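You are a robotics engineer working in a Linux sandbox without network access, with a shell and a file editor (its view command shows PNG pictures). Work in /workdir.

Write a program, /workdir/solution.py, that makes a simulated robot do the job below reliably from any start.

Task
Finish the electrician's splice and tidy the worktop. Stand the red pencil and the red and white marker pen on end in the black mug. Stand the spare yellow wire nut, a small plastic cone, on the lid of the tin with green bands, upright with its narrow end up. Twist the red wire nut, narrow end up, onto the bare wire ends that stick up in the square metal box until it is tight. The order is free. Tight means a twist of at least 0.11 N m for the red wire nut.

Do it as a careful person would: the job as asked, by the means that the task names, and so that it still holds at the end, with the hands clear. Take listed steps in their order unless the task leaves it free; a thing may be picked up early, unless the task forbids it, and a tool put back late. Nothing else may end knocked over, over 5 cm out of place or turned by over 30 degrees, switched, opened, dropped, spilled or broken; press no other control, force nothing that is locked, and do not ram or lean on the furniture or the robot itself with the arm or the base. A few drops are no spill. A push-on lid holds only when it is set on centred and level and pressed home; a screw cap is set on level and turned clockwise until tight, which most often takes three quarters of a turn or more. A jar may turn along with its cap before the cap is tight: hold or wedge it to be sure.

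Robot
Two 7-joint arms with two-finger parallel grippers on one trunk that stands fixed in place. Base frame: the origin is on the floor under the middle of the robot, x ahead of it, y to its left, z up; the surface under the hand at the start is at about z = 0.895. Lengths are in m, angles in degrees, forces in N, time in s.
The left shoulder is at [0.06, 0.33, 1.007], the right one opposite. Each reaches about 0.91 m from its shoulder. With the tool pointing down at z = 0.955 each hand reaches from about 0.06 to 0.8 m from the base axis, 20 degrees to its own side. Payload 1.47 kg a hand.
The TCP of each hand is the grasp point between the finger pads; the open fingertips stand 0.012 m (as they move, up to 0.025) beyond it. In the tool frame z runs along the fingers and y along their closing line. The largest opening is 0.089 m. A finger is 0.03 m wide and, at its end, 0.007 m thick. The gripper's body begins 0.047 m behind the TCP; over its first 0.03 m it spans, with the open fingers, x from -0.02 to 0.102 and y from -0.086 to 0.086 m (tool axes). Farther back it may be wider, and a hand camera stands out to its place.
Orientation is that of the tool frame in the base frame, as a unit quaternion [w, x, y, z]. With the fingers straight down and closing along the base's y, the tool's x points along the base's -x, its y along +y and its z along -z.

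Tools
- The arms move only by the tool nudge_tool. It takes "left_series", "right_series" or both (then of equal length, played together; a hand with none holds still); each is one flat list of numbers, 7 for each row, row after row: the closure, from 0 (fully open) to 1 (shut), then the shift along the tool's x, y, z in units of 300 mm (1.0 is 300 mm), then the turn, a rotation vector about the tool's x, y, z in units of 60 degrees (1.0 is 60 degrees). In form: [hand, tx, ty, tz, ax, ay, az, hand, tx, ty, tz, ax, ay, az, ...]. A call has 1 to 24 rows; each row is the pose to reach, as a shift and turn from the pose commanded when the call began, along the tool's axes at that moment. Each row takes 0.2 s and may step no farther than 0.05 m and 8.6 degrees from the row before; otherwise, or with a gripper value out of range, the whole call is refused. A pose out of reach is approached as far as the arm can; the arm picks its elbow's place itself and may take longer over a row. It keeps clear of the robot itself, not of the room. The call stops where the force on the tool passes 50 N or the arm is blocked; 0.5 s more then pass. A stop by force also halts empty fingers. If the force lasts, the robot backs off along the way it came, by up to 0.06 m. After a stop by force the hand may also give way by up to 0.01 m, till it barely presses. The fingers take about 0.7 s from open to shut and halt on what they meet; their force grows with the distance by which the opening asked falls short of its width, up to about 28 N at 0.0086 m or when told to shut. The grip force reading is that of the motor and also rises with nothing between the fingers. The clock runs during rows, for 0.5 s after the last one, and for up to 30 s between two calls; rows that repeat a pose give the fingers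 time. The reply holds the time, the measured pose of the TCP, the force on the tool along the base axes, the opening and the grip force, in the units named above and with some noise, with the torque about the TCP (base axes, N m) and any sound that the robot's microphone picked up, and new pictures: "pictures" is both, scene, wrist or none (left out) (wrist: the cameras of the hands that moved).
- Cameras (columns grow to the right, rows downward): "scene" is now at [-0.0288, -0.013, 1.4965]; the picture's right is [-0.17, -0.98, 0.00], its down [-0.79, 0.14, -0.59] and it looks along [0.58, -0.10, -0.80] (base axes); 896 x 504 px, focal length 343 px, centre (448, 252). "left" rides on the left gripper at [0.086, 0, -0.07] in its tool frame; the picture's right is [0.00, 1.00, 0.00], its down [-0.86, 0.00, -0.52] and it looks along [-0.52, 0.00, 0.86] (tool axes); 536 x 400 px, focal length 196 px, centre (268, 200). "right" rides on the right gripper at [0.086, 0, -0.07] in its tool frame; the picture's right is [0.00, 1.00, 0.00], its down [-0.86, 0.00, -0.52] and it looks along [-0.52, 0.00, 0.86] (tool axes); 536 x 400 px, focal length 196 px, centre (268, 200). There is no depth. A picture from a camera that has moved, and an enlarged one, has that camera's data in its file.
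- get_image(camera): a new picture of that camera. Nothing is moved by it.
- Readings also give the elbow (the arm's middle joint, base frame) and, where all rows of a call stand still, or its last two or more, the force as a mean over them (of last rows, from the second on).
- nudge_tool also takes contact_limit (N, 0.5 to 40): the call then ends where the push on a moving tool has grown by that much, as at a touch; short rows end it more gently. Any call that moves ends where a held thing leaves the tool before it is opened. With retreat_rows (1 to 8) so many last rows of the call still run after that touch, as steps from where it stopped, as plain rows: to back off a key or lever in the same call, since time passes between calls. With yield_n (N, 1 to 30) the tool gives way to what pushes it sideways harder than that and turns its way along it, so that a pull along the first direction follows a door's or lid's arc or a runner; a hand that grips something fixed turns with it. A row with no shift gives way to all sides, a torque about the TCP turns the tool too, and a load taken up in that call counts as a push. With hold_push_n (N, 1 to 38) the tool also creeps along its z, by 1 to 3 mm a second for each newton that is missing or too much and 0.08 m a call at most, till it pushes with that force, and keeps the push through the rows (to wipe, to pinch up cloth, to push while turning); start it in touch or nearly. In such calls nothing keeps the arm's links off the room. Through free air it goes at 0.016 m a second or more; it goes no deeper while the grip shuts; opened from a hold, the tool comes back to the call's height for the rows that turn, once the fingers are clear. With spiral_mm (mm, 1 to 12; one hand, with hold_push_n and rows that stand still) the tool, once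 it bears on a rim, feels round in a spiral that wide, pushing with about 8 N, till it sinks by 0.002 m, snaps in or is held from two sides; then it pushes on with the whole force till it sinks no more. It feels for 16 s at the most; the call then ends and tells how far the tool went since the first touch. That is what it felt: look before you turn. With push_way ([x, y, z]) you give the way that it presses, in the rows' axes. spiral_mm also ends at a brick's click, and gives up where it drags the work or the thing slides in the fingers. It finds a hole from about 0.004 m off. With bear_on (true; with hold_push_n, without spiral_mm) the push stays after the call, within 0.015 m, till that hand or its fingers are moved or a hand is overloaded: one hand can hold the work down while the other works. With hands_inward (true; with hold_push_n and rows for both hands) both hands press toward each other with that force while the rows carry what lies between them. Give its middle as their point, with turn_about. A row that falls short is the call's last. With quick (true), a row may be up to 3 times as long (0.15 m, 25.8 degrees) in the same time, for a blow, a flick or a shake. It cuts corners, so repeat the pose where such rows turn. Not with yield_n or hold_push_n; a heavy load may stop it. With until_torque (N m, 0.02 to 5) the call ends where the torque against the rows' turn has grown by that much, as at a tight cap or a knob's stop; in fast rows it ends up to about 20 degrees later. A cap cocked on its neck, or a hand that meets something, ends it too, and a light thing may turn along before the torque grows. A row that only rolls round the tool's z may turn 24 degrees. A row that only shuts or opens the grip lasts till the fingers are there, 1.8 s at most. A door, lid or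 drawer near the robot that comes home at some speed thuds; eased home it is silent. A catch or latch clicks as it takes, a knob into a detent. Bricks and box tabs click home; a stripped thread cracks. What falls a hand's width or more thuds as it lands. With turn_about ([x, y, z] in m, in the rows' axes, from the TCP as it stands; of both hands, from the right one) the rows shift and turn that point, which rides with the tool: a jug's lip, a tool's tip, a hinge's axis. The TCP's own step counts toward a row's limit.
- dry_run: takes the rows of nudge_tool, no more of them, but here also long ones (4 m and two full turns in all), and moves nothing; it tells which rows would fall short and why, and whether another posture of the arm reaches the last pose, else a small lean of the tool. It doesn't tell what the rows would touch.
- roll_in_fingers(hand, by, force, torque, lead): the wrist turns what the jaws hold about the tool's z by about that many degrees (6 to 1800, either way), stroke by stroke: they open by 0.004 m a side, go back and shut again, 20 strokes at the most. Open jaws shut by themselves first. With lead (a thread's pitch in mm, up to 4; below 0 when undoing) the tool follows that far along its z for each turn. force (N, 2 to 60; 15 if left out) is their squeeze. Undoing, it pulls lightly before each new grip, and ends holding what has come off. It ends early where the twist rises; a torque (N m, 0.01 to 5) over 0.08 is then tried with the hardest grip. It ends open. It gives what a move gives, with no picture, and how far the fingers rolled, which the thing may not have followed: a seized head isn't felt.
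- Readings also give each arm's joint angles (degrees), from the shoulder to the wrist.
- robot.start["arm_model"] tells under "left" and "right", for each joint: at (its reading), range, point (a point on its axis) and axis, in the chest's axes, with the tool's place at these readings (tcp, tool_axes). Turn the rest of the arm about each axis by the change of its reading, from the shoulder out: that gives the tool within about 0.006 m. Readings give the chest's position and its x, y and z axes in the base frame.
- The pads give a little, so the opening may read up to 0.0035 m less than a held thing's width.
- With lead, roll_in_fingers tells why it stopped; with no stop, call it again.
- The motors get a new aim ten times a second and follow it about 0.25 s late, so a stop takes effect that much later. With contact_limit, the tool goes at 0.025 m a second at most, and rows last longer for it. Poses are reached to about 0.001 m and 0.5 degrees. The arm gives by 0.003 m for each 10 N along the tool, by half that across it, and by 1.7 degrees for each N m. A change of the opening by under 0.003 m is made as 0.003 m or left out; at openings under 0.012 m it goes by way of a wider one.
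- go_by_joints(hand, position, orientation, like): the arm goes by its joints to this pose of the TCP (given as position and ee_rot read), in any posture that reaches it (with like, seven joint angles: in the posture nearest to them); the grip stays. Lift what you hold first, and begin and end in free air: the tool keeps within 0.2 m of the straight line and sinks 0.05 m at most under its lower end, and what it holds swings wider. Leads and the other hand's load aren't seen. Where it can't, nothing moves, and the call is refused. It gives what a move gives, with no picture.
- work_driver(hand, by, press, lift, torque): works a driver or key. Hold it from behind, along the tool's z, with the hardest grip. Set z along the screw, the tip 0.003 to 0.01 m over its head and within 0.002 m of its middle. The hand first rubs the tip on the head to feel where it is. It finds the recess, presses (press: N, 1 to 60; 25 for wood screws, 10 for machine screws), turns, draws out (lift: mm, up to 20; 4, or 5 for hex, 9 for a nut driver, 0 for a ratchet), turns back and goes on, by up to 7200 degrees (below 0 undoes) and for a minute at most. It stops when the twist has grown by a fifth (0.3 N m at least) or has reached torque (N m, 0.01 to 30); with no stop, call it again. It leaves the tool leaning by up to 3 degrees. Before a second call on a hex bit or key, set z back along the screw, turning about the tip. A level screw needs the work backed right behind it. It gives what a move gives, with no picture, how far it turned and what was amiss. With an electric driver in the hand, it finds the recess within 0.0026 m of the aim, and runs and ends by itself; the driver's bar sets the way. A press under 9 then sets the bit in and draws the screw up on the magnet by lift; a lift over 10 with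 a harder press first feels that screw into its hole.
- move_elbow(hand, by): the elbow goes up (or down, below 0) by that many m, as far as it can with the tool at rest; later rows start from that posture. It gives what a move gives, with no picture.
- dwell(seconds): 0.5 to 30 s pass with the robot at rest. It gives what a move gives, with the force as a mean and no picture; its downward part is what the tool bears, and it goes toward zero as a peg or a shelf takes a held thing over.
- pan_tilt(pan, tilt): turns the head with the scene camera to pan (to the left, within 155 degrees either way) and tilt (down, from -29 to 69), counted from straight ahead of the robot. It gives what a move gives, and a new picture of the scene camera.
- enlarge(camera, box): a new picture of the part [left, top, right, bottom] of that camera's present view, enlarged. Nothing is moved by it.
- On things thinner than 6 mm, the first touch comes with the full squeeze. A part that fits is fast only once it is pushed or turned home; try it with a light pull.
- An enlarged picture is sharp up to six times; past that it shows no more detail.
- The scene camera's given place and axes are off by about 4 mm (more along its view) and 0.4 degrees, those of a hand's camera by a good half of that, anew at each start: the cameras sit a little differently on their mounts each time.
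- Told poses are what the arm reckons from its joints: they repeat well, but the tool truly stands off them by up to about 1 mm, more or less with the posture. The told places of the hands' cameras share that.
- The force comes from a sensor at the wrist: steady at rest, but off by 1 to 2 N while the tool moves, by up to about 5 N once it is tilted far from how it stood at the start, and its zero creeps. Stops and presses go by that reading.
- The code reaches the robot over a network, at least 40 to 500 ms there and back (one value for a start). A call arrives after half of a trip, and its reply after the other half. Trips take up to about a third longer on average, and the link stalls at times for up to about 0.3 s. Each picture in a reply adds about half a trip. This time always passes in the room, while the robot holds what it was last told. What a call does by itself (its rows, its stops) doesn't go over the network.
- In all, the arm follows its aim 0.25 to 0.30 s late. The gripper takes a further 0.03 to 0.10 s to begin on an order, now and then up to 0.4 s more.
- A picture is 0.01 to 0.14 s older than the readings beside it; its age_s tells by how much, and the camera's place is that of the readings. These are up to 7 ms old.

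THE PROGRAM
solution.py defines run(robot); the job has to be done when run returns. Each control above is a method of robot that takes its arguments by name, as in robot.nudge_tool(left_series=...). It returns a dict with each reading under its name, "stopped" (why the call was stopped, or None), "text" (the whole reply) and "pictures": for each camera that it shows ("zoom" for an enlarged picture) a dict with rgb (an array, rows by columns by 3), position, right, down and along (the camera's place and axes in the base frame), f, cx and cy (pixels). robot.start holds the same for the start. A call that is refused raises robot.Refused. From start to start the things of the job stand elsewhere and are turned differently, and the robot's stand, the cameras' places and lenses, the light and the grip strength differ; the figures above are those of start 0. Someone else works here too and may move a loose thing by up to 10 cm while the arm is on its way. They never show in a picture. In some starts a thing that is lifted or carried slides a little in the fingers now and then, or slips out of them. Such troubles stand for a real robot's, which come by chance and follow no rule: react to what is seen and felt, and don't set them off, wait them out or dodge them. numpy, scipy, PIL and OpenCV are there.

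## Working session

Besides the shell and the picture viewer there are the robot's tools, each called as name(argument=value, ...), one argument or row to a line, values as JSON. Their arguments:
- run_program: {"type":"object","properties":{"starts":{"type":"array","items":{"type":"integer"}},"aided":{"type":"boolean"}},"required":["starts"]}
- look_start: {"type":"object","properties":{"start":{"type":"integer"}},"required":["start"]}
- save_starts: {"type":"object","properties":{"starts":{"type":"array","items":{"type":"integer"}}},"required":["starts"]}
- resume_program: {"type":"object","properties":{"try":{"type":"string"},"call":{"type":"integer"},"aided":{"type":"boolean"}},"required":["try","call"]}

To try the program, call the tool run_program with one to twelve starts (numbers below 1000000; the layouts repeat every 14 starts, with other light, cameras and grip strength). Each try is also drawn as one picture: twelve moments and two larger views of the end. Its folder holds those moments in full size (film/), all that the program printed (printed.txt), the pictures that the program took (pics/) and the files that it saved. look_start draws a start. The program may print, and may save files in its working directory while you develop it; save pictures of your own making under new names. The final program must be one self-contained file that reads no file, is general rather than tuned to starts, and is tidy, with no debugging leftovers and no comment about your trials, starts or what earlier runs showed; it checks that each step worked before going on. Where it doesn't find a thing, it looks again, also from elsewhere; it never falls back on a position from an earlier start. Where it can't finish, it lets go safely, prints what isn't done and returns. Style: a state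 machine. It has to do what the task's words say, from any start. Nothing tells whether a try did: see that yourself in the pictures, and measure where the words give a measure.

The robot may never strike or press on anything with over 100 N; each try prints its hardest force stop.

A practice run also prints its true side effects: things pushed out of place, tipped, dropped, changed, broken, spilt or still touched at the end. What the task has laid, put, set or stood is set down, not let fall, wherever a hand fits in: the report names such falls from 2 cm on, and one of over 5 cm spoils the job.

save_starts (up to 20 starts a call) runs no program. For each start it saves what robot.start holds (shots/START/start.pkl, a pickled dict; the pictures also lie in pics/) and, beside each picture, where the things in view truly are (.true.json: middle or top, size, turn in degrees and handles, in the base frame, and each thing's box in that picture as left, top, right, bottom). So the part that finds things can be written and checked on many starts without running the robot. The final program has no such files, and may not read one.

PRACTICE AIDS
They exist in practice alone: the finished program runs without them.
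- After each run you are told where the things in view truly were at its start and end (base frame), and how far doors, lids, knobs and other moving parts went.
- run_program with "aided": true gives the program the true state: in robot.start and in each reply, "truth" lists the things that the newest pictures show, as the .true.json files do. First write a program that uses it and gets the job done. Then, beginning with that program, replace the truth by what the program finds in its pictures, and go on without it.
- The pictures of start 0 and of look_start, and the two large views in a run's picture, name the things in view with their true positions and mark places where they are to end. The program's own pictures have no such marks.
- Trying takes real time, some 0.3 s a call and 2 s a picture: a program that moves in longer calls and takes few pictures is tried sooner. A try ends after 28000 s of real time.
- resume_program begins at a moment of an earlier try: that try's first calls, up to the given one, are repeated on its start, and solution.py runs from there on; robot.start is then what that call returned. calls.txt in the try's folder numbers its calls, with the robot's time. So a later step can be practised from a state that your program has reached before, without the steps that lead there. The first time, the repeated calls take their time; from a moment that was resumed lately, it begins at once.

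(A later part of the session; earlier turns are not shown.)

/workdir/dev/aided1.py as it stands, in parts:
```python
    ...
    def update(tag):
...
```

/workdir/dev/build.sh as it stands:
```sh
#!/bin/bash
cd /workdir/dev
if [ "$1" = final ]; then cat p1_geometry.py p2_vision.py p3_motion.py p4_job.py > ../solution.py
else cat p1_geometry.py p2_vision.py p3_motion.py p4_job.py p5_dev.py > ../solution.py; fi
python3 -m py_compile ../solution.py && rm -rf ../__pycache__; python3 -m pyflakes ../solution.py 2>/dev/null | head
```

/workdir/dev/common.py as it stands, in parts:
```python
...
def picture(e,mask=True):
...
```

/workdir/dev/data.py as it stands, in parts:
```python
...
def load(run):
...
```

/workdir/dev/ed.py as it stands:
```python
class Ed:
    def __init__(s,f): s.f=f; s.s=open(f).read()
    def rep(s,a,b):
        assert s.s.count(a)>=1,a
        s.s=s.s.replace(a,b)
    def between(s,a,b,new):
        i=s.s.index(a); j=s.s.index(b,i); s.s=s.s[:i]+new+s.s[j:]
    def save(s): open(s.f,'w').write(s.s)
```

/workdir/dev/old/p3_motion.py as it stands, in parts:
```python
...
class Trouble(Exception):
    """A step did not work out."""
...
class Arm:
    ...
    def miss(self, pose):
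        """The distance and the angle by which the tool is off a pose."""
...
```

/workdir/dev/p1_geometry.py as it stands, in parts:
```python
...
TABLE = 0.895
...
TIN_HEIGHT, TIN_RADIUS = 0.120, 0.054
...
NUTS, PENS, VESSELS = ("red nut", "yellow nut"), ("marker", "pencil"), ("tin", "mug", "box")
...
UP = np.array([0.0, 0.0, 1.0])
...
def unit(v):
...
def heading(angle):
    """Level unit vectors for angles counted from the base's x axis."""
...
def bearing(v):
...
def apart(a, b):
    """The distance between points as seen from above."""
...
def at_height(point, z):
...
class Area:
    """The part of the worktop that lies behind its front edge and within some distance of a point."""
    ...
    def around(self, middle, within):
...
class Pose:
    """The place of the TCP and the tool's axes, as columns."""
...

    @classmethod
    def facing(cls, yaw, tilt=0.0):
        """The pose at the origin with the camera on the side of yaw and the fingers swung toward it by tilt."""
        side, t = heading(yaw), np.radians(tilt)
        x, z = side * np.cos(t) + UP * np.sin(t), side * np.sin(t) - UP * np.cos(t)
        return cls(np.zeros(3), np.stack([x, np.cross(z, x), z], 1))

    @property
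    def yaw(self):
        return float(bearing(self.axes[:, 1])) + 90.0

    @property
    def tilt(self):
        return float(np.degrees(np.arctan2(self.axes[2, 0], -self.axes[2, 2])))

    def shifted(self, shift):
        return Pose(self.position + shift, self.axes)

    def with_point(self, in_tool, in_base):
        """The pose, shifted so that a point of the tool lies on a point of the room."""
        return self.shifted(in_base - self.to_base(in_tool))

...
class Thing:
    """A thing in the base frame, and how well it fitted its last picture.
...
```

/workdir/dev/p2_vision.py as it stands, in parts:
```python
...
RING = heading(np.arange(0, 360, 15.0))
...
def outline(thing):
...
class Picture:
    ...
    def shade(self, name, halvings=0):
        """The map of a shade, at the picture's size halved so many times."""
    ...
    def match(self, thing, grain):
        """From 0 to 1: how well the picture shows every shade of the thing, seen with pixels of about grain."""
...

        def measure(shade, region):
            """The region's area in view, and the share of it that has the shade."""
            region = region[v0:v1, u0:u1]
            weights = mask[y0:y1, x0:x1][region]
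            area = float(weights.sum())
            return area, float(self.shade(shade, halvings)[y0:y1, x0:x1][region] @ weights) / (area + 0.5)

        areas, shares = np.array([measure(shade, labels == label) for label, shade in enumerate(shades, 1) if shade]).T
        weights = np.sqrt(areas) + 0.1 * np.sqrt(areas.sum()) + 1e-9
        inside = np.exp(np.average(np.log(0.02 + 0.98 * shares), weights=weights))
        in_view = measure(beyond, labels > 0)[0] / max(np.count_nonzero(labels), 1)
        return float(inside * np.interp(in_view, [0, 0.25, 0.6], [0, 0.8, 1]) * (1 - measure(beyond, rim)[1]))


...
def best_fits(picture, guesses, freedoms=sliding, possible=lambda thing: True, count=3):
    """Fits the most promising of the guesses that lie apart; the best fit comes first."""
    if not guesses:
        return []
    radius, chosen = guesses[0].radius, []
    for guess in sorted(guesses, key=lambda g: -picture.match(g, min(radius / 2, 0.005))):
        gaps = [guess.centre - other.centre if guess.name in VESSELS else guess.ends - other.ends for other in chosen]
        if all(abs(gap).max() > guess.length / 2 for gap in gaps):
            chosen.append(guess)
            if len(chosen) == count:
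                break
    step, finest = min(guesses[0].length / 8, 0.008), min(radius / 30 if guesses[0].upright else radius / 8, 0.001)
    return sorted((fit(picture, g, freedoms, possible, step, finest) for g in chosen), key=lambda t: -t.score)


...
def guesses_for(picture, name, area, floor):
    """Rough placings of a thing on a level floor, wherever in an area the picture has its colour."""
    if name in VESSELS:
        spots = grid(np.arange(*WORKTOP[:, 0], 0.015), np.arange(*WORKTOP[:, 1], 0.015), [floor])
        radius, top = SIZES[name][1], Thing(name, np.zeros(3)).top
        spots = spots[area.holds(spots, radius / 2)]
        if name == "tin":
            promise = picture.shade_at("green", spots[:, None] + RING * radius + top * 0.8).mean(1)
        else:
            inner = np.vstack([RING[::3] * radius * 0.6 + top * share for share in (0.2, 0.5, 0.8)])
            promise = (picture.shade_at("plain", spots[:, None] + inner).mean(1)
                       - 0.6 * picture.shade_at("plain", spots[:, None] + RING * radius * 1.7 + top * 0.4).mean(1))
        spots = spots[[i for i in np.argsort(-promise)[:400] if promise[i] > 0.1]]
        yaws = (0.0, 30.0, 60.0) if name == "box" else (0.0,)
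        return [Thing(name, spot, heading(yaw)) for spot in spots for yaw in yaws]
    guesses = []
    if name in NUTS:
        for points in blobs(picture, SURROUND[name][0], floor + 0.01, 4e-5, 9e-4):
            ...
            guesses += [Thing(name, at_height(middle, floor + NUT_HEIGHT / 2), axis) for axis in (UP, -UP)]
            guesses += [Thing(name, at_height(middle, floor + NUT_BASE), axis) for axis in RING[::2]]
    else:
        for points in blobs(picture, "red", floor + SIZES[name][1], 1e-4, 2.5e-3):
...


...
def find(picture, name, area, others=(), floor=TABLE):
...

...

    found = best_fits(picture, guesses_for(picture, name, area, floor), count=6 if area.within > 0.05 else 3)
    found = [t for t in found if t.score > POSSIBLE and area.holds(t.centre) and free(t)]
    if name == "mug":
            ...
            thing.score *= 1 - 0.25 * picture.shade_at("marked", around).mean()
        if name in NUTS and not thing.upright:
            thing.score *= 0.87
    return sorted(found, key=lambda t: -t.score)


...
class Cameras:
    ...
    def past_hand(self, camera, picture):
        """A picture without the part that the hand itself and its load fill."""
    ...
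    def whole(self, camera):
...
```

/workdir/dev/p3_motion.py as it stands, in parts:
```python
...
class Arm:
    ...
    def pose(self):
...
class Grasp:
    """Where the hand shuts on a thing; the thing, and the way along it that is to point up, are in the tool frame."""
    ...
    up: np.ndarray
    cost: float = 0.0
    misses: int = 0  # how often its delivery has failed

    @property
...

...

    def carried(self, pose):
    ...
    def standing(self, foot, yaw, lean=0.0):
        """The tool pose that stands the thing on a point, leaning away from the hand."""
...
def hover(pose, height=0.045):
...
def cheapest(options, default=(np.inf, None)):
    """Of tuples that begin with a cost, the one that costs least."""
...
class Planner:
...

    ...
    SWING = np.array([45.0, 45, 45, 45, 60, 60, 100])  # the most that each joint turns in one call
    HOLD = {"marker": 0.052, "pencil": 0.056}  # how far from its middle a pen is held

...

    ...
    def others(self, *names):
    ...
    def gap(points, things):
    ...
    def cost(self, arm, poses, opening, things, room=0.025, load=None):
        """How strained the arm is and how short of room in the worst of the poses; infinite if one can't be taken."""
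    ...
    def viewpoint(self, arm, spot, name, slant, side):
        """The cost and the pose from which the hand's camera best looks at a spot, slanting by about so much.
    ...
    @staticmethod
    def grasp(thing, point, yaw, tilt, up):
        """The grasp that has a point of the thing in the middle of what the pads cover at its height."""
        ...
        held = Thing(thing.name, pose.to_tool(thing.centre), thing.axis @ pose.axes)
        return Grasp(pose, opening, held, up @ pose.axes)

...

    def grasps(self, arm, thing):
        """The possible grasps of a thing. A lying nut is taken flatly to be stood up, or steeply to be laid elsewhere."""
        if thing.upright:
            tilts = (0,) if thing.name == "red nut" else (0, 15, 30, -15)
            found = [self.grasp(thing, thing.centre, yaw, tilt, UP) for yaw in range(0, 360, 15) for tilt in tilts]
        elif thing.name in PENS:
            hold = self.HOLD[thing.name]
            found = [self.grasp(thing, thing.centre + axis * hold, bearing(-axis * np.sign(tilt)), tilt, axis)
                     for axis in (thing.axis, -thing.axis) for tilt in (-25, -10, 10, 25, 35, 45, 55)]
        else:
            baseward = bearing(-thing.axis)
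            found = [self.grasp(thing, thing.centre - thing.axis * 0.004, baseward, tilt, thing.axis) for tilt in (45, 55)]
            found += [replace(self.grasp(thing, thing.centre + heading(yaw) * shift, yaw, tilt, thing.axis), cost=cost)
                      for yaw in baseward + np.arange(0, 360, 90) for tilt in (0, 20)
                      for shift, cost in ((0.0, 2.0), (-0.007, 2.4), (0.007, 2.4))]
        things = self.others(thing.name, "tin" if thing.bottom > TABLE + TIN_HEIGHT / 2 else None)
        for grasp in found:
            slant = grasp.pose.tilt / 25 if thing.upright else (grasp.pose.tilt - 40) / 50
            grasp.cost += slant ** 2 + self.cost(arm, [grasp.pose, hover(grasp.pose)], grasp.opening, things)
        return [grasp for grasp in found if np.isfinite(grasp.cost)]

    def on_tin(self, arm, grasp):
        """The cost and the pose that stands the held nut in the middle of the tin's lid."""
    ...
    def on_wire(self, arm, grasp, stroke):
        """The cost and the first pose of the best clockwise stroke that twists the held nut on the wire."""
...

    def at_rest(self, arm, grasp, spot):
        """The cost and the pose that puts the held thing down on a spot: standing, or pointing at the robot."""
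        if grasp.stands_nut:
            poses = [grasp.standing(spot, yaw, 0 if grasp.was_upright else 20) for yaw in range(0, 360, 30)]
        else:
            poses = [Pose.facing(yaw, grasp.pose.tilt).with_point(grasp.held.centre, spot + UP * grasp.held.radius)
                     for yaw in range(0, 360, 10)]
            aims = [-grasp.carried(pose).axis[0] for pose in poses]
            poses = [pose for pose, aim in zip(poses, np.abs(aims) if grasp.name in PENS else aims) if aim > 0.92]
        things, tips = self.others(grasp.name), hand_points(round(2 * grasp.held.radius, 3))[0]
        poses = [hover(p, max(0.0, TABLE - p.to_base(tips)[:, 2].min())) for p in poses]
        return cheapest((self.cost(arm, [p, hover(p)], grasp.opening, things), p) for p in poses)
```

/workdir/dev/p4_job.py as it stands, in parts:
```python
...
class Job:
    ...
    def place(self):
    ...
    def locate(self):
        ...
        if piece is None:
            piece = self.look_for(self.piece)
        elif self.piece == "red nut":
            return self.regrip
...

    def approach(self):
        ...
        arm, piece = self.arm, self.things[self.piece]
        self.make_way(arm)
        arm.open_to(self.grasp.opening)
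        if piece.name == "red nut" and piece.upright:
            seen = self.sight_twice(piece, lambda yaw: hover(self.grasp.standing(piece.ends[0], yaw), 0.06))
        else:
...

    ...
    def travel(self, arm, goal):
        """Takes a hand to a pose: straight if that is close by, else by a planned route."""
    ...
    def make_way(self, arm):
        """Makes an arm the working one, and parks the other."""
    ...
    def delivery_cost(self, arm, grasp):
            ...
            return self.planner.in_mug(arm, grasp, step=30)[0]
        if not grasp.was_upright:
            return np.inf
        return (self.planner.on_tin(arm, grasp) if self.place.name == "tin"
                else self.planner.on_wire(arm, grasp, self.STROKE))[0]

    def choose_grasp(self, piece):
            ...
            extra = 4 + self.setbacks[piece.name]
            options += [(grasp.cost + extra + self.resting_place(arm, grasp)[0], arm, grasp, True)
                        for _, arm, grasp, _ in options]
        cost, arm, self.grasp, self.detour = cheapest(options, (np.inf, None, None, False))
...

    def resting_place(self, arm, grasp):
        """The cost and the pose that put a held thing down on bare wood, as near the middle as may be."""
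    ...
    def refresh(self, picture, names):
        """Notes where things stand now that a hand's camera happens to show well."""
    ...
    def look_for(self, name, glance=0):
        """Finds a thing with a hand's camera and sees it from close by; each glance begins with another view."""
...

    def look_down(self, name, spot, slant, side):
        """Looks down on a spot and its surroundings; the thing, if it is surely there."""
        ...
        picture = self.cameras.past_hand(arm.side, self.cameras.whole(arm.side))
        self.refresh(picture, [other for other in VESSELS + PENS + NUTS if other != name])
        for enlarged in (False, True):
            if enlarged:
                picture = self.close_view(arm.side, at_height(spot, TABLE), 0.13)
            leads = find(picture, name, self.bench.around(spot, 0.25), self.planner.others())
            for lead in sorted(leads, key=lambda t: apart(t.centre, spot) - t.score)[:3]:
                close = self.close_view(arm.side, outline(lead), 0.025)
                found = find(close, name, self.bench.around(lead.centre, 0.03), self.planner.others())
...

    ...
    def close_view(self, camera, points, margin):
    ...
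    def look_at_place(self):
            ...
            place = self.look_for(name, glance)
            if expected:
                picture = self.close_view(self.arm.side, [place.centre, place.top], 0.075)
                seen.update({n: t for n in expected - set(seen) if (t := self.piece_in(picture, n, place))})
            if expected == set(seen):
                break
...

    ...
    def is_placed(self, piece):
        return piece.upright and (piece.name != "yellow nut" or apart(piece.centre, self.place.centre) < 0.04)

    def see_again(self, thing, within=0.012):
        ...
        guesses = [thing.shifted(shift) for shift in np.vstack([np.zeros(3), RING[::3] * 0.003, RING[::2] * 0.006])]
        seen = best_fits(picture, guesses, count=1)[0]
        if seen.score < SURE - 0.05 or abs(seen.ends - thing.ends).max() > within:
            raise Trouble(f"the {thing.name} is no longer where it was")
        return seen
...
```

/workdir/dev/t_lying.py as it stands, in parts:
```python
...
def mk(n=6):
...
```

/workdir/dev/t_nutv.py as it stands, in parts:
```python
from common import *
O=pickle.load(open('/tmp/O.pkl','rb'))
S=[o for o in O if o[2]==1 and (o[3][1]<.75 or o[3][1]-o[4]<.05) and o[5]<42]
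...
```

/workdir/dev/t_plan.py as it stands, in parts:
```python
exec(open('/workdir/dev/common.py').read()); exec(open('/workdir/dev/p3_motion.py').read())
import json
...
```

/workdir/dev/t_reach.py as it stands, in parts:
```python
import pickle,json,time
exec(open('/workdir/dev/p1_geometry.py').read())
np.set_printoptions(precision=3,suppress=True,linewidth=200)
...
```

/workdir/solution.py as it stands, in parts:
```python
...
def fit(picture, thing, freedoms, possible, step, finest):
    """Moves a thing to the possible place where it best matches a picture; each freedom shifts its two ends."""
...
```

View /workdir/v/v.png

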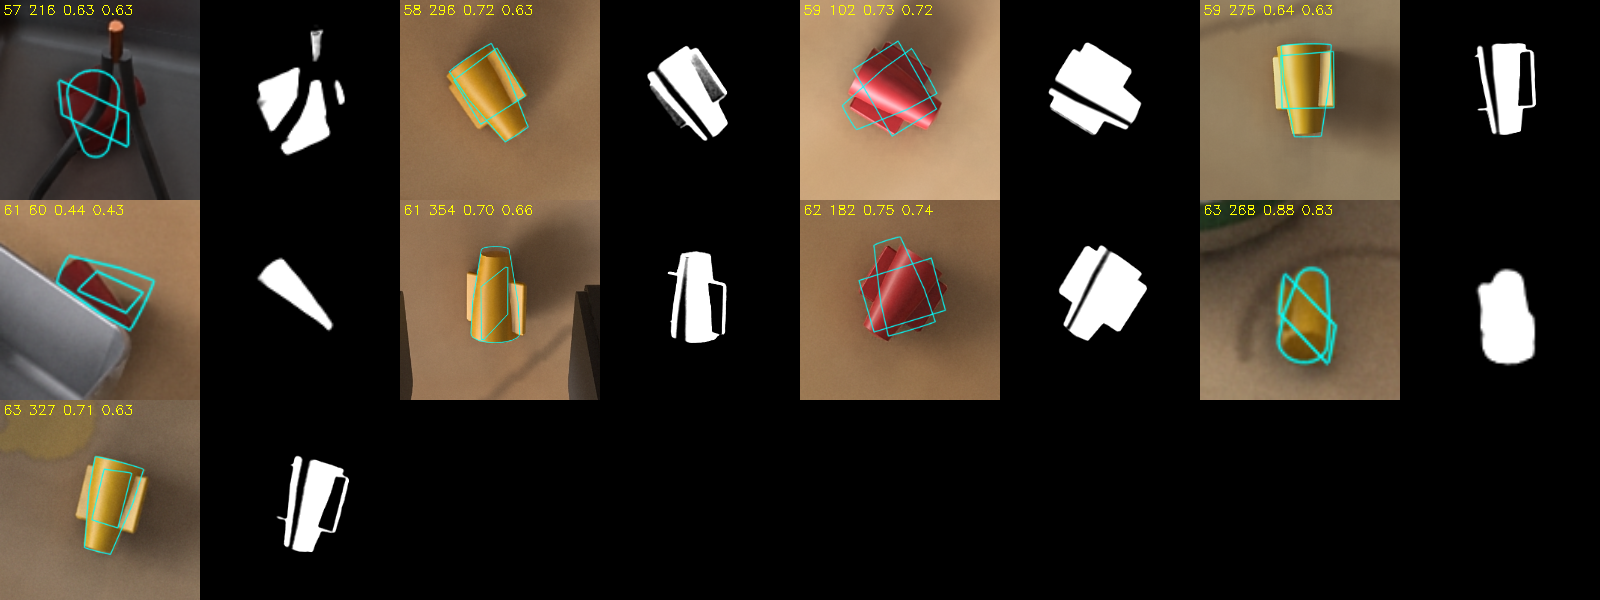

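```bash
cd /workdir/dev; python3 - <<'E'
from ed import Ed
e=Ed('p2_vision.py')
e.between('''        def measure(shade, region):''','''        areas, shares =''','''        @functools.cache
        def patch(shade):
            """The shade round the thing; on a nut, with the streaks of its gloss filled in."""
            values, gloss = self.shade(shade, halvings)[y0:y1, x0:x1], np.ones((width | 1,) * 2, np.uint8)
            return cv2.morphologyEx(values, cv2.MORPH_CLOSE, gloss) if thing.name in NUTS else values

        def measure(shade, region):
            """The region's area in view, and the share of it that has the shade."""
            region = region[v0:v1, u0:u1]
            weights = mask[y0:y1, x0:x1][region]
            area = float(weights.sum())
            return area, float(patch(shade)[region] @ weights) / (area + 0.5)

''')
e.save()
E
python3 -V; time python3 t_nutcls.py; python3 t_nutv.py
```

```text
Python 3.13.15
up 0 10 82 own 0.77/0.84 margins ['0.30/0.34', '0.10/0.11']
up 10 20 13 own 0.71/0.90 margins ['0.23/0.30', '0.05/0.09']
up 20 33 72 own 0.86/0.94 margins ['0.03/0.13', '0.03/0.09']
up 33 42 15 own 0.87/0.91 margins ['0.02/0.09', '0.05/0.12']
up 42 52 4 own 0.91/0.92 margins ['-0.01/0.02', '0.06/0.08']
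up 52 90 36 own 0.79/0.88 margins ['-0.10/0.04', '0.01/0.10']
lying 0 10 128 own 0.80/0.93 margins ['0.12/0.30', '0.10/0.27', '0.00/0.15']
lying 10 20 10 own 0.87/0.95 margins ['0.15/0.30', '0.12/0.24', '0.07/0.15']
lying 20 33 15 own 0.74/0.91 margins ['-0.06/0.22', '-0.03/0.19', '0.01/0.11']
lying 33 42 23 own 0.43/0.88 margins ['-0.01/0.17', '-0.05/0.16', '0.00/0.10']
lying 42 52 14 own 0.76/0.85 margins ['0.06/0.13', '0.07/0.14', '0.02/0.09']
lying 52 90 1 own 0.57/0.57 margins ['0.08/0.08', '0.11/0.11', '0.01/0.01']
inv 0 10 8 own 0.94/0.96 margins ['0.05/0.07', '0.34/0.35']
inv 10 20 3 own 0.79/0.80 margins ['0.00/0.01', '0.19/0.20']
inv 20 33 5 own 0.34/0.35 margins ['-0.02/-0.01', '-0.08/-0.06']
019_start57 216 1 [0.78, 0.79, 0.82] 35 0.33 False
019_start57 217 1 [0.76, 0.75, 0.8] 35 0.33 False
019_start57 226 1 [0.8, 0.74, 0.77] 27 0.3 False
019_start58 363 0 [0.79, 0.89, 0.78] 53 0.24 True
019_start58 364 0 [0.79, 0.89, 0.77] 53 0.24 True
019_start63 268 1 [0.88, 0.88, 0.84] 41 0.36 False
016_start43 97 0 [0.93, 0.93, 0.86] 44 0.15 False
016_start43 116 0 [0.82, 0.83, 0.73] 53 0.25 True
016_start43 117 0 [0.81, 0.82, 0.72] 53 0.25 True
016_start44 93 0 [0.92, 0.94, 0.83] 44 0.15 False
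016_start44 116 0 [0.85, 0.87, 0.77] 52 0.24 True
016_start44 117 0 [0.85, 0.88, 0.77] 52 0.24 True
016_start48 114 0 [0.82, 0.85, 0.79] 53 0.25 True
016_start48 115 0 [0.82, 0.88, 0.79] 53 0.25 True
10
real	1m29.566s
user	2m50.388s
sys	0m1.715s
```

View /workdir/v/v.png

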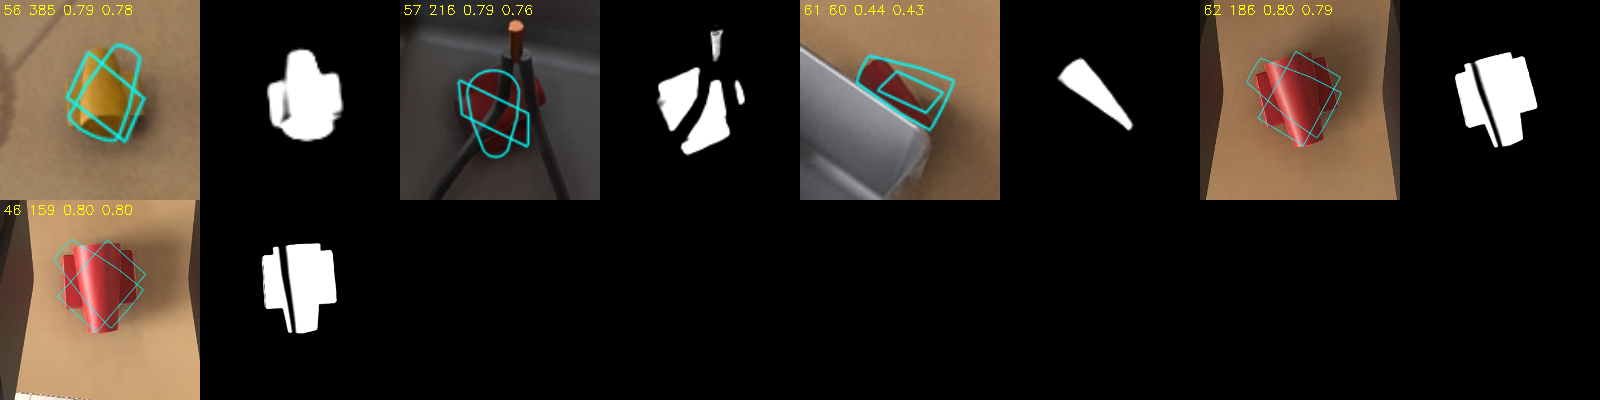

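```bash
cd /workdir/dev; cat > t_nutloc.py <<'E'
from common import *
import common,collections
O=pickle.load(open('/tmp/O.pkl','rb'))
S=[o for o in O if o[2]==1 and o[5]<30 and o[3][1]<.9]; print(len(S))
def bf(picture,guesses,grain,step,count):
    chosen=[]
    for guess in sorted(guesses,key=lambda g:-picture.match(g,grain)):
        if all(abs(guess.ends-o.ends).max()>guess.length/2 for o in chosen):
            chosen.append(guess)
            if len(chosen)==count: break
    return sorted((fit(picture,g,sliding,lambda t:True,step,.0009) for g in chosen),key=lambda t:-t.score)
res=collections.defaultdict(list); cache={}
for o in S:
    if o[0] not in cache: cache={o[0]:load(o[0])}
    e=[e for e in cache[o[0]] if e['n']==o[1]][0]; n=' '.join(e['tag'].split('/')[0].split()[1:3]); c=np.array(e['truth'][n]['centre'])
    P=picture(e); G=guesses_for(P,n,Area().around(c,.02),TABLE if c[2]<1 else TABLE+TIN_HEIGHT)
    G2=G+[replace(g,axis=heading(bearing(g.axis)+15)) for g in G if not g.upright]
    R={}
    for k,(g,grain,step,count) in dict(a=(G,.0037,.00325,8),b=(G,.0016,.0016,8),c=(G2,.0016,.0016,8),d=(G2,.001,.001,6),e=(G2,.0016,.0016,4)).items():
        t=time.time(); R[k]=bf(P,g,grain,step,count)[0]; res['t'+k].append(time.time()-t)
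    best=max([fit(P,g,sliding,lambda t:True,.001,.0009) for g in G2]+list(R.values()),key=lambda t:t.score)
    for k,f in R.items(): res[k].append(np.degrees(np.arccos(np.clip(f.axis@best.axis,-1,1))))
for k in 'abcde': print(k,'>15:',sum(np.array(res[k])>15),'>8:',sum(np.array(res[k])>8),'t %.2f'%np.mean(res['t'+k]))
E
time python3 t_nutloc.py
```

```text
16
a >15: 2 >8: 2 t 0.20
b >15: 1 >8: 1 t 0.15
c >15: 0 >8: 0 t 0.16
d >15: 0 >8: 0 t 0.16
e >15: 0 >8: 0 t 0.10
real	0m33.219s
user	0m32.997s
sys	0m0.211s
```

```bash
cd /workdir/dev; python3 - <<'E'
from ed import Ed
e=Ed('p2_vision.py')
e.rep("for axis in RING[::2]]\n    else:","for axis in RING]\n    else:")
e.between("    radius, chosen = guesses[0].radius, []","        gaps = [","""    radius, chosen = guesses[0].radius, []
    step = radius / 4.5 if guesses[0].name in NUTS else min(guesses[0].length / 8, 0.008)
    finest = min(radius / 30 if guesses[0].upright else radius / 8, 0.001)
    for guess in sorted(guesses, key=lambda g: -picture.match(g, min(step, radius / 2, 0.005))):
""")
e.rep("""    step, finest = min(guesses[0].length / 8, 0.008), min(radius / 30 if guesses[0].upright else radius / 8, 0.001)
""","")
e.rep("""    found = best_fits(picture, guesses_for(picture, name, area, floor), count=6 if area.within > 0.05 else 3)
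""","""    count = 6 if area.within > 0.05 or name in NUTS else 3
    found = best_fits(picture, guesses_for(picture, name, area, floor), count=count)
""")
e.rep("""        if name in NUTS and not thing.upright:
            thing.score *= 0.87
""","""        if name in NUTS and thing.axis[2] < 0.7:  # a flat view can't tell a fallen nut from a standing one
            thing.score *= 0.78 + 0.22 * unit(picture.position - thing.centre)[2] ** 2
""")
e.save()
E
cat t_lying2.py
```

```text
from t_lying import *
J=mk(); P=J.planner
J.things.update(tin=Thing('tin',np.array([.525,-.305,TABLE]),heading(0.)),mug=Thing('mug',np.array([.459,.295,TABLE]),heading(-16.)),box=Thing('box',np.array([.65,.19,TABLE]),heading(0.)))
for y in np.arange(0.45,-0.56,-0.1):
    line=f'{y:5.2f} '
    for x in (0.4,0.5,0.6,0.7,0.76):
        c=np.array([x,y,TABLE+.0062]); s=''
        for yaw in range(0,360,60):
            nut=Thing('yellow nut',c,unit(heading(yaw+5.)-.13*UP)); G=[(g.cost,g,a) for a in J.arms.values() for g in P.grasps(a,nut)]
            if not G: s+='.'; continue
            _,g,a=cheapest(G); s+=('S' if g.stands_nut else 'L') if np.isfinite(P.at_rest(a,g,np.array([.48,0,TABLE]))[0]) else '?'
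        line+=s+'  '
    print(line,flush=True)
```

```bash
cd /workdir/dev; head -20 t_lying.py; cat > t_tilt.py <<'E'
from t_lying import *
J=mk(); P=J.planner; a=J.arms['right']
for z,tilts in ((0,(60,70,-25,-35)),(.12,(60,70,-25,-35))):
    print('height',z,'tilts',tilts)
    for y in np.arange(0.2,-0.56,-0.1):
        line=f'{y:5.2f} '
        for tilt in tilts:
            for x in (0.42,0.5,0.58,0.66):
                c=min(P.cost(a,[p,hover(p)],0.037,[]) for p in (Pose.facing(yaw,tilt).with_point([-np.sign(tilt)*.015,0,.0245],np.array([x,y,TABLE+z])) for yaw in range(0,360,15)))
                line+=f'{c:4.1f} '
            line+=' | '
        print(line,flush=True)
E
python3 t_tilt.py
```

```text
import sys,pickle,time
for f in ('p1_geometry','p2_vision','p3_motion','p4_job'): exec(open(f'/workdir/dev/{f}.py').read())
np.set_printoptions(precision=2,suppress=True,linewidth=200)
class R: pass
def mk(n=6):
    r=R(); r.start=pickle.load(open(f'/workdir/shots/{n}/start.pkl','rb')); r.Refused=Exception
    return Job(r)
if __name__=='__main__':
    J=mk(); P=J.planner
    J.things.update(tin=Thing('tin',np.array([.525,-.305,TABLE]),heading(0.)),mug=Thing('mug',np.array([.459,.295,TABLE]),heading(-16.)),box=Thing('box',np.array([.65,.19,TABLE]),heading(0.)))
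    for yaw in (85.,-95.):
        nut=Thing('yellow nut',np.array([.709,-.262,TABLE+.0062]),unit(heading(yaw)-.13*UP))
        for a in J.arms.values():
            for g in P.grasps(a,nut):
                print(yaw,a.side,round(g.pose.tilt),round(g.cost,2),[round(P.at_rest(a,g,np.array([x,y,TABLE]))[0],1) for x,y in ((.48,0),(.48,-.1),(.48,.1),(.56,0))])
height 0 tilts (60, 70, -25, -35)
 0.20  0.6  0.6  0.6  0.6  |  1.8  1.8  1.9  1.9  |  0.0  0.1  0.3  inf  |  2.1  2.1  2.2  2.5  | 
 0.10  0.7  0.6  0.6  0.6  |  1.7  1.7  1.7  1.8  |  0.0  0.0  0.0  0.3  |  2.1  2.1  2.1  2.2  | 
 0.00  0.8  0.7  0.6  0.6  |  1.8  1.8  1.7  1.8  |  0.0  0.0  0.0  0.0  |  2.1  2.1  2.1  2.1  | 
-0.10  0.9  0.8  0.7  0.6  |  2.0  1.8  1.7  1.7  |  0.0  0.0  0.0  0.0  |  2.1  2.1  2.1  2.1  | 
-0.20  0.9  0.8  0.7  0.6  |  2.0  1.9  1.8  1.7  |  0.0  0.0  0.0  0.0  |  2.1  2.1  2.1  2.1  | 
-0.30  1.0  0.8  0.7  0.7  |  2.1  1.9  1.8  1.7  |  0.0  0.0  0.0  0.0  |  2.1  2.1  2.1  2.1  | 
-0.40  0.9  0.8  0.7  0.6  |  2.1  1.9  1.8  1.7  |  0.0  0.0  0.0  0.0  |  2.1  2.1  2.1  2.1  | 
-0.50  0.9  0.8  0.7  0.6  |  2.0  1.9  1.7  1.7  |  0.0  0.0  0.0  0.0  |  2.1  2.1  2.1  2.1  | 
height 0.12 tilts (60, 70, -25, -35)
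 0.20  0.2  0.2  0.2  0.2  |  0.3  0.4  0.4  0.4  |  0.1  0.3  1.9  inf  |  0.1  0.1  0.4  3.3  | 
 0.10  0.3  0.2  0.2  0.2  |  0.3  0.3  0.4  0.4  |  0.0  0.0  0.2  1.6  |  0.0  0.1  0.1  0.2  | 
 0.00  0.3  0.2  0.2  0.2  |  0.3  0.3  0.3  0.3  |  0.0  0.0  0.0  0.2  |  0.0  0.0  0.0  0.1  | 
-0.10  0.4  0.3  0.2  0.2  |  0.4  0.3  0.3  0.3  |  0.0  0.0  0.0  0.1  |  0.0  0.0  0.0  0.1  | 
-0.20  0.3  0.3  0.3  0.2  |  0.5  0.4  0.3  0.3  |  0.0  0.0  0.0  0.1  |  0.0  0.0  0.0  0.0  | 
-0.30  0.3  0.3  0.3  0.2  |  0.5  0.4  0.3  0.3  |  0.0  0.0  0.0  0.0  |  0.0  0.0  0.0  0.1  | 
-0.40  0.3  0.3  0.3  0.2  |  0.5  0.4  0.3  0.3  |  0.0  0.0  0.0  0.0  |  0.0  0.0  0.0  0.0  | 
-0.50  0.3  0.3  0.3  0.2  |  0.4  0.4  0.3  0.3  |  0.0  0.0  0.0  0.1  |  0.0  0.0  0.0  0.1  | 
```

```bash
cd /workdir/dev; python3 - <<'E'
from ed import Ed
e=Ed('p1_geometry.py')
e.rep('''    @property
    def bottom(self):''','''    @property
    def fallen(self):
        """Whether it is a nut that lies, or stands on its narrow end."""
        return self.name in NUTS and self.axis[2] < 0.7

    @property
    def bottom(self):''')
e.save()
e=Ed('p2_vision.py')
e.rep("if name in NUTS and thing.axis[2] < 0.7:","if thing.fallen:")
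e.save()
e=Ed('p3_motion.py')
e.rep('''    cost: float = 0.0
    misses''','''    cost: float = 0.0
    stands: bool = True  # whether the hand can stand the thing up, or only lay it down
    misses''')
e.between('''    @property
    def stands_nut''','''    @property
    def footprint''','')
e.rep('''HOLD = {"marker": 0.052, "pencil": 0.056}  # how far from its middle a pen is held''',
'''HOLD = {"marker": 0.052, "pencil": 0.056, "red nut": 0.007, "yellow nut": 0.007}  # from a lying thing's middle''')
e.between('''    def grasps(self''','''        things = self.others(thing.name, "tin" if''','''    def grasps(self, arm, thing):
        """The possible grasps of a thing. A lying one is taken by the end that is to be on top, if there is room."""
        if thing.upright:
            tilts = (30, -15) if thing.fallen else (0,) if thing.name == "red nut" else (0, 15, 30, -15)
            found = [self.grasp(thing, thing.centre, yaw, tilt, UP, stands=not thing.fallen)
                     for yaw in range(0, 360, 15) for tilt in tilts]
        else:
            ups, tilts = (([thing.axis], (-30, -20, 55, 65)) if thing.fallen
                          else ([thing.axis, -thing.axis], (-25, -10, 10, 25, 35, 45, 55)))
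            found = [self.grasp(thing, thing.centre + up * self.HOLD[thing.name], bearing(-up * tilt), tilt, up)
                     for up in ups for tilt in tilts]
            yaws = bearing(thing.axis) + np.array([-20, 0, 20, 90, 160, 180, 200, 270]) if thing.fallen else []
            found += [self.grasp(thing, thing.centre + heading(yaw) * shift, yaw, tilt, UP, cost=cost, stands=False)
                      for yaw in yaws for tilt in (-25, 0, 25) for shift, cost in ((0, 0), (-0.007, 0.4), (0.007, 0.4))]
''')
e.rep('''            slant = grasp.pose.tilt / 25 if thing.upright else (grasp.pose.tilt - 40) / 50
''','''            slant = (grasp.pose.tilt - 40) / 50 if thing.name in PENS else grasp.pose.tilt / (90 if thing.fallen else 25)
''')
e.rep("def grasp(thing, point, yaw, tilt, up):","def grasp(thing, point, yaw, tilt, up, **marks):")
e.rep("return Grasp(pose, opening, held, up @ pose.axes)","return Grasp(pose, opening, held, up @ pose.axes, **marks)")
e.between('''    def at_rest(self''','''        things, tips =''','''    def at_rest(self, arm, grasp, spot):
        """The cost and the pose that puts the held thing down on a spot: a nut standing if it can be, a pen lying."""
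        if grasp.name in NUTS and grasp.stands:
            lean = 8 if abs(grasp.standing(spot, 0).tilt - 16) > 48 else 0
            poses = [grasp.standing(spot, yaw, lean) for yaw in range(0, 360, 30)]
        else:
            tilt = grasp.pose.tilt - (np.copysign(55, grasp.pose.tilt) if grasp.was_upright else 0)
            poses = [Pose.facing(yaw, tilt).with_point(grasp.held.centre, spot + UP * grasp.held.radius)
                     for yaw in range(0, 360, 10)]
            poses = [pose for pose in poses if grasp.name in NUTS or abs(grasp.carried(pose).axis[0]) > 0.92]
''')
e.save()
E
cat > t_lying3.py <<'E'
from t_lying import *
J=mk(); P=J.planner
J.things.update(tin=Thing('tin',np.array([.525,-.305,TABLE]),heading(0.)),mug=Thing('mug',np.array([.459,.295,TABLE]),heading(-16.)),box=Thing('box',np.array([.65,.19,TABLE]),heading(0.)))
def row(c):
    s=''
    for yaw in range(0,360,60):
        nut=Thing('yellow nut',c+UP*.0074,heading(yaw+5.))
        if P.gap(np.linspace(*nut.ends,5)[None],P.others())[0]<.0074: s+=' '; continue
        G=[(g.cost+3*(not g.stands),g,a) for a in J.arms.values() for g in P.grasps(a,nut)]
        if not G: s+='.'; continue
        k,g,a=cheapest(G); ch='S' if g.stands else 'L'; s+=ch if g.cost<4 else ch.lower()
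    return s
t=time.time()
for n,ds in (('tin',(.066,.08,.1)),('box',(.062,.08)),('mug',(.052,.07))):
    for d in ds: print(n,d,'|'.join(row(J.things[n].centre+heading(b)*d) for b in (range(0,360,45) if n!='box' else range(0,360,90))),flush=True)
print('|'.join(row(np.array([x,y,TABLE])) for x,y in ((.4,0),(.5,0),(.7,0),(.76,-.1),(.7,-.45),(.4,-.5),(.6,.5))),time.time()-t)
E
time python3 t_lying3.py
```

```text
tin 0.066  .  . |  .  .|.  .  | .  . | .  . |  .  .|.  .  | .  . 
tin 0.08 SllLll|sSLLLL|LSsLLL|lLSlLL|LllSll|lLLlSL|LLLLss|lLLlLS
tin 0.1 SSLLLS|SSSLLL|LSSLLL|LSSSLL|LLSSSL|LLLLSS|LLLLSS|SLLLSS
box 0.062       |l  s  |      |l  s  
box 0.08 L.lL.l|LSSLLL|LllSsl|LLLLSL
mug 0.052       |  l  l|l  l  | .  . | .  . |  l  l|l  l  |      
mug 0.07       |LSLLLL|LSSLLL|lsLslL|LllSsl|LLLSSL|LLLLSS|ll.ls.
SSSSSS|SSSSSS|LLSSSL|LLSSSL|LSSSSL|SSSLSS|SSSSSS 41.51525831222534
real	0m41.970s
user	0m41.881s
sys	0m0.083s
```

```bash
cd /workdir/dev; sed -i 's/for yaw in yaws for tilt in (-25, 0, 25) for shift, cost in ((0, 0), (-0.007, 0.4), (0.007, 0.4))/for yaw in yaws for tilt in (-15, 0, 15) for shift, cost in ((0, 0), (-0.01, 0.6), (0.01, 0.6))/' p3_motion.py; python3 t_lying3.py
```

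```text
tin 0.066  .  . |  l  l|L  L  | l  l | .  . |  l  l|L  L  | l  l 
tin 0.08 SLLLLL|LSLLLL|LSLLLL|LLSLLL|LLLSLL|LLLLSL|LLLLsL|LLLLLS
tin 0.1 SSLLLS|SSSLLL|LSSLLL|LSSSLL|LLSSSL|LLLLSS|LLLLSS|SLLLSS
box 0.062       |l  s  |      |l  s  
box 0.08 L..L..|LSSLLL|LLLSsL|LLLLSL
mug 0.052       |  l  l|L  L  | .  . | .  . |  L  L|L  L  |      
mug 0.07       |LSLLLL|LSSLLL|LsLLLL|LLLSsL|LLLSSL|LLLLSS|LLlLsl
SSSSSS|SSSSSS|LLSSSL|LLSSSL|LSSSSL|SSSLSS|SSSSSS 43.03211283683777
```

```bash
cd /workdir/dev; python3 - <<'E'
from ed import Ed
e=Ed('p3_motion.py')
e.rep('''            lean = 8 if abs(grasp.standing(spot, 0).tilt - 16) > 48 else 0
''','''            lean = 0 if -30 < grasp.standing(spot, 0).tilt < 65 else 8  # keeps the camera and the wrist off the table
''')
e.save()
e=Ed('p4_job.py')
e.rep("piece = self.look_for(self.piece)\n","piece = self.look_for(self.piece, self.setbacks[self.piece] // 2 % 2)\n")
e.rep('if piece.name == "red nut" and piece.upright:','if piece.name == "red nut" and not piece.fallen:')
e.rep('''        self.make_way(arm)
        if arm.pose.miss(goal) > 0.012:''','''        self.make_way(arm)
        if not np.isfinite(self.planner.cost(arm, [goal], arm.width, self.planner.others(), load=arm.load)):
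            raise Trouble(f"the {arm.side} hand has no room or reach where it is to go")
        if arm.pose.miss(goal) > 0.012:''')
e.rep('''        if not grasp.was_upright:
            return np.inf
        return (self.planner.on_tin(arm, grasp) if self.place.name == "tin"
                else self.planner.on_wire(arm, grasp, self.STROKE))[0]
''','''        if grasp.stands and self.place.name == "tin":
            return self.planner.on_tin(arm, grasp)[0]
        return self.planner.on_wire(arm, grasp, self.STROKE)[0] if grasp.stands and grasp.was_upright else np.inf
''')
e.rep('''            options += [(grasp.cost + extra + self.resting_place(arm, grasp)[0], arm, grasp, True)
                        for _, arm, grasp, _ in options]''','''            options += [(grasp.cost + extra + 4 * (not grasp.stands) + self.resting_place(arm, grasp)[0],
                         arm, grasp, True) for _, arm, grasp, _ in options]''')
e.between('''    def look_down(self''','''        self.refresh(picture, [other''','''    def take_view(self, name, spot, slant, side):
        """Brings the handier camera to where it looks down on a spot; tells whether one can get there."""
        arms = [self.arm] if self.arm.load else self.arms.values()
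        options = [(*self.planner.viewpoint(arm, spot, name, slant, side), arm) for arm in arms]
        _, pose, arm = min(options, key=lambda option: option[0] + 1.5 * (option[2] is not self.arm))
        if pose:
            self.travel(arm, pose)
        return pose is not None

    def look_down(self, name, spot, slant, side):
        """Looks down on a spot and its surroundings; the thing, if it is surely there."""
        if not self.take_view(name, spot, slant, side):
            return None
        camera = self.arm.side
        picture = self.cameras.past_hand(camera, self.cameras.whole(camera))
''')
e.rep("self.close_view(arm.side, at_height(spot, TABLE), 0.13)","self.close_view(camera, at_height(spot, TABLE), 0.13)")
e.rep("self.close_view(arm.side, outline(lead), 0.025)","self.close_view(camera, outline(lead), 0.025)")
e.rep('''            if expected:
                picture =''','''            if expected:
                if name == "tin":  # only a steep view tells a standing nut from a fallen one
                    self.take_view(name, place.centre, 4 * glance, 0)
                picture =''')
e.rep('''        return piece.upright and (piece.name != "yellow nut" or apart(piece.centre, self.place.centre) < 0.04)''',
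'''        near = piece.name != "yellow nut" or apart(piece.centre, self.place.centre) < 0.04
        return piece.upright and not piece.fallen and near''')
e.rep('''        seen = best_fits(picture, guesses, count=1)[0]
''','''        guesses += [replace(guess, axis=-guess.axis) for guess in guesses if guess.name in NUTS]
        seen = best_fits(picture, guesses, count=2)[0]
''')
e.rep('''raise Trouble(f"the {thing.name} is no longer where it was")''','''raise Trouble(f"the {thing.name} is no longer as it was seen")''')
e.save()
E
./build.sh; grep -n "def look_at_place" -A18 p4_job.py
```

```text
510:    def look_at_place(self):
511-        """Finds the piece's place and notes what is in or on it; the piece, if it is there."""
512-        name = self.PLACES[self.piece]
513-        expected = {n for n in self.sent if self.PLACES[n] == name and not (self.arm.load and n == self.piece)}
514-        seen = {}
515-        for glance in range(4):
516-            place = self.look_for(name, glance)
517-            if expected:
518-                if name == "tin":  # only a steep view tells a standing nut from a fallen one
519-                    self.take_view(name, place.centre, 4 * glance, 0)
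520-                picture = self.close_view(self.arm.side, [place.centre, place.top], 0.075)
521-                seen.update({n: t for n in expected - set(seen) if (t := self.piece_in(picture, n, place))})
522-            if expected == set(seen):
523-                break
524-        self.things.update(seen)
525-        return seen.get(self.piece)
526-
527-    def piece_in(self, picture, name, place):
528-        """The fit of a piece in or on its place, or None."""
```

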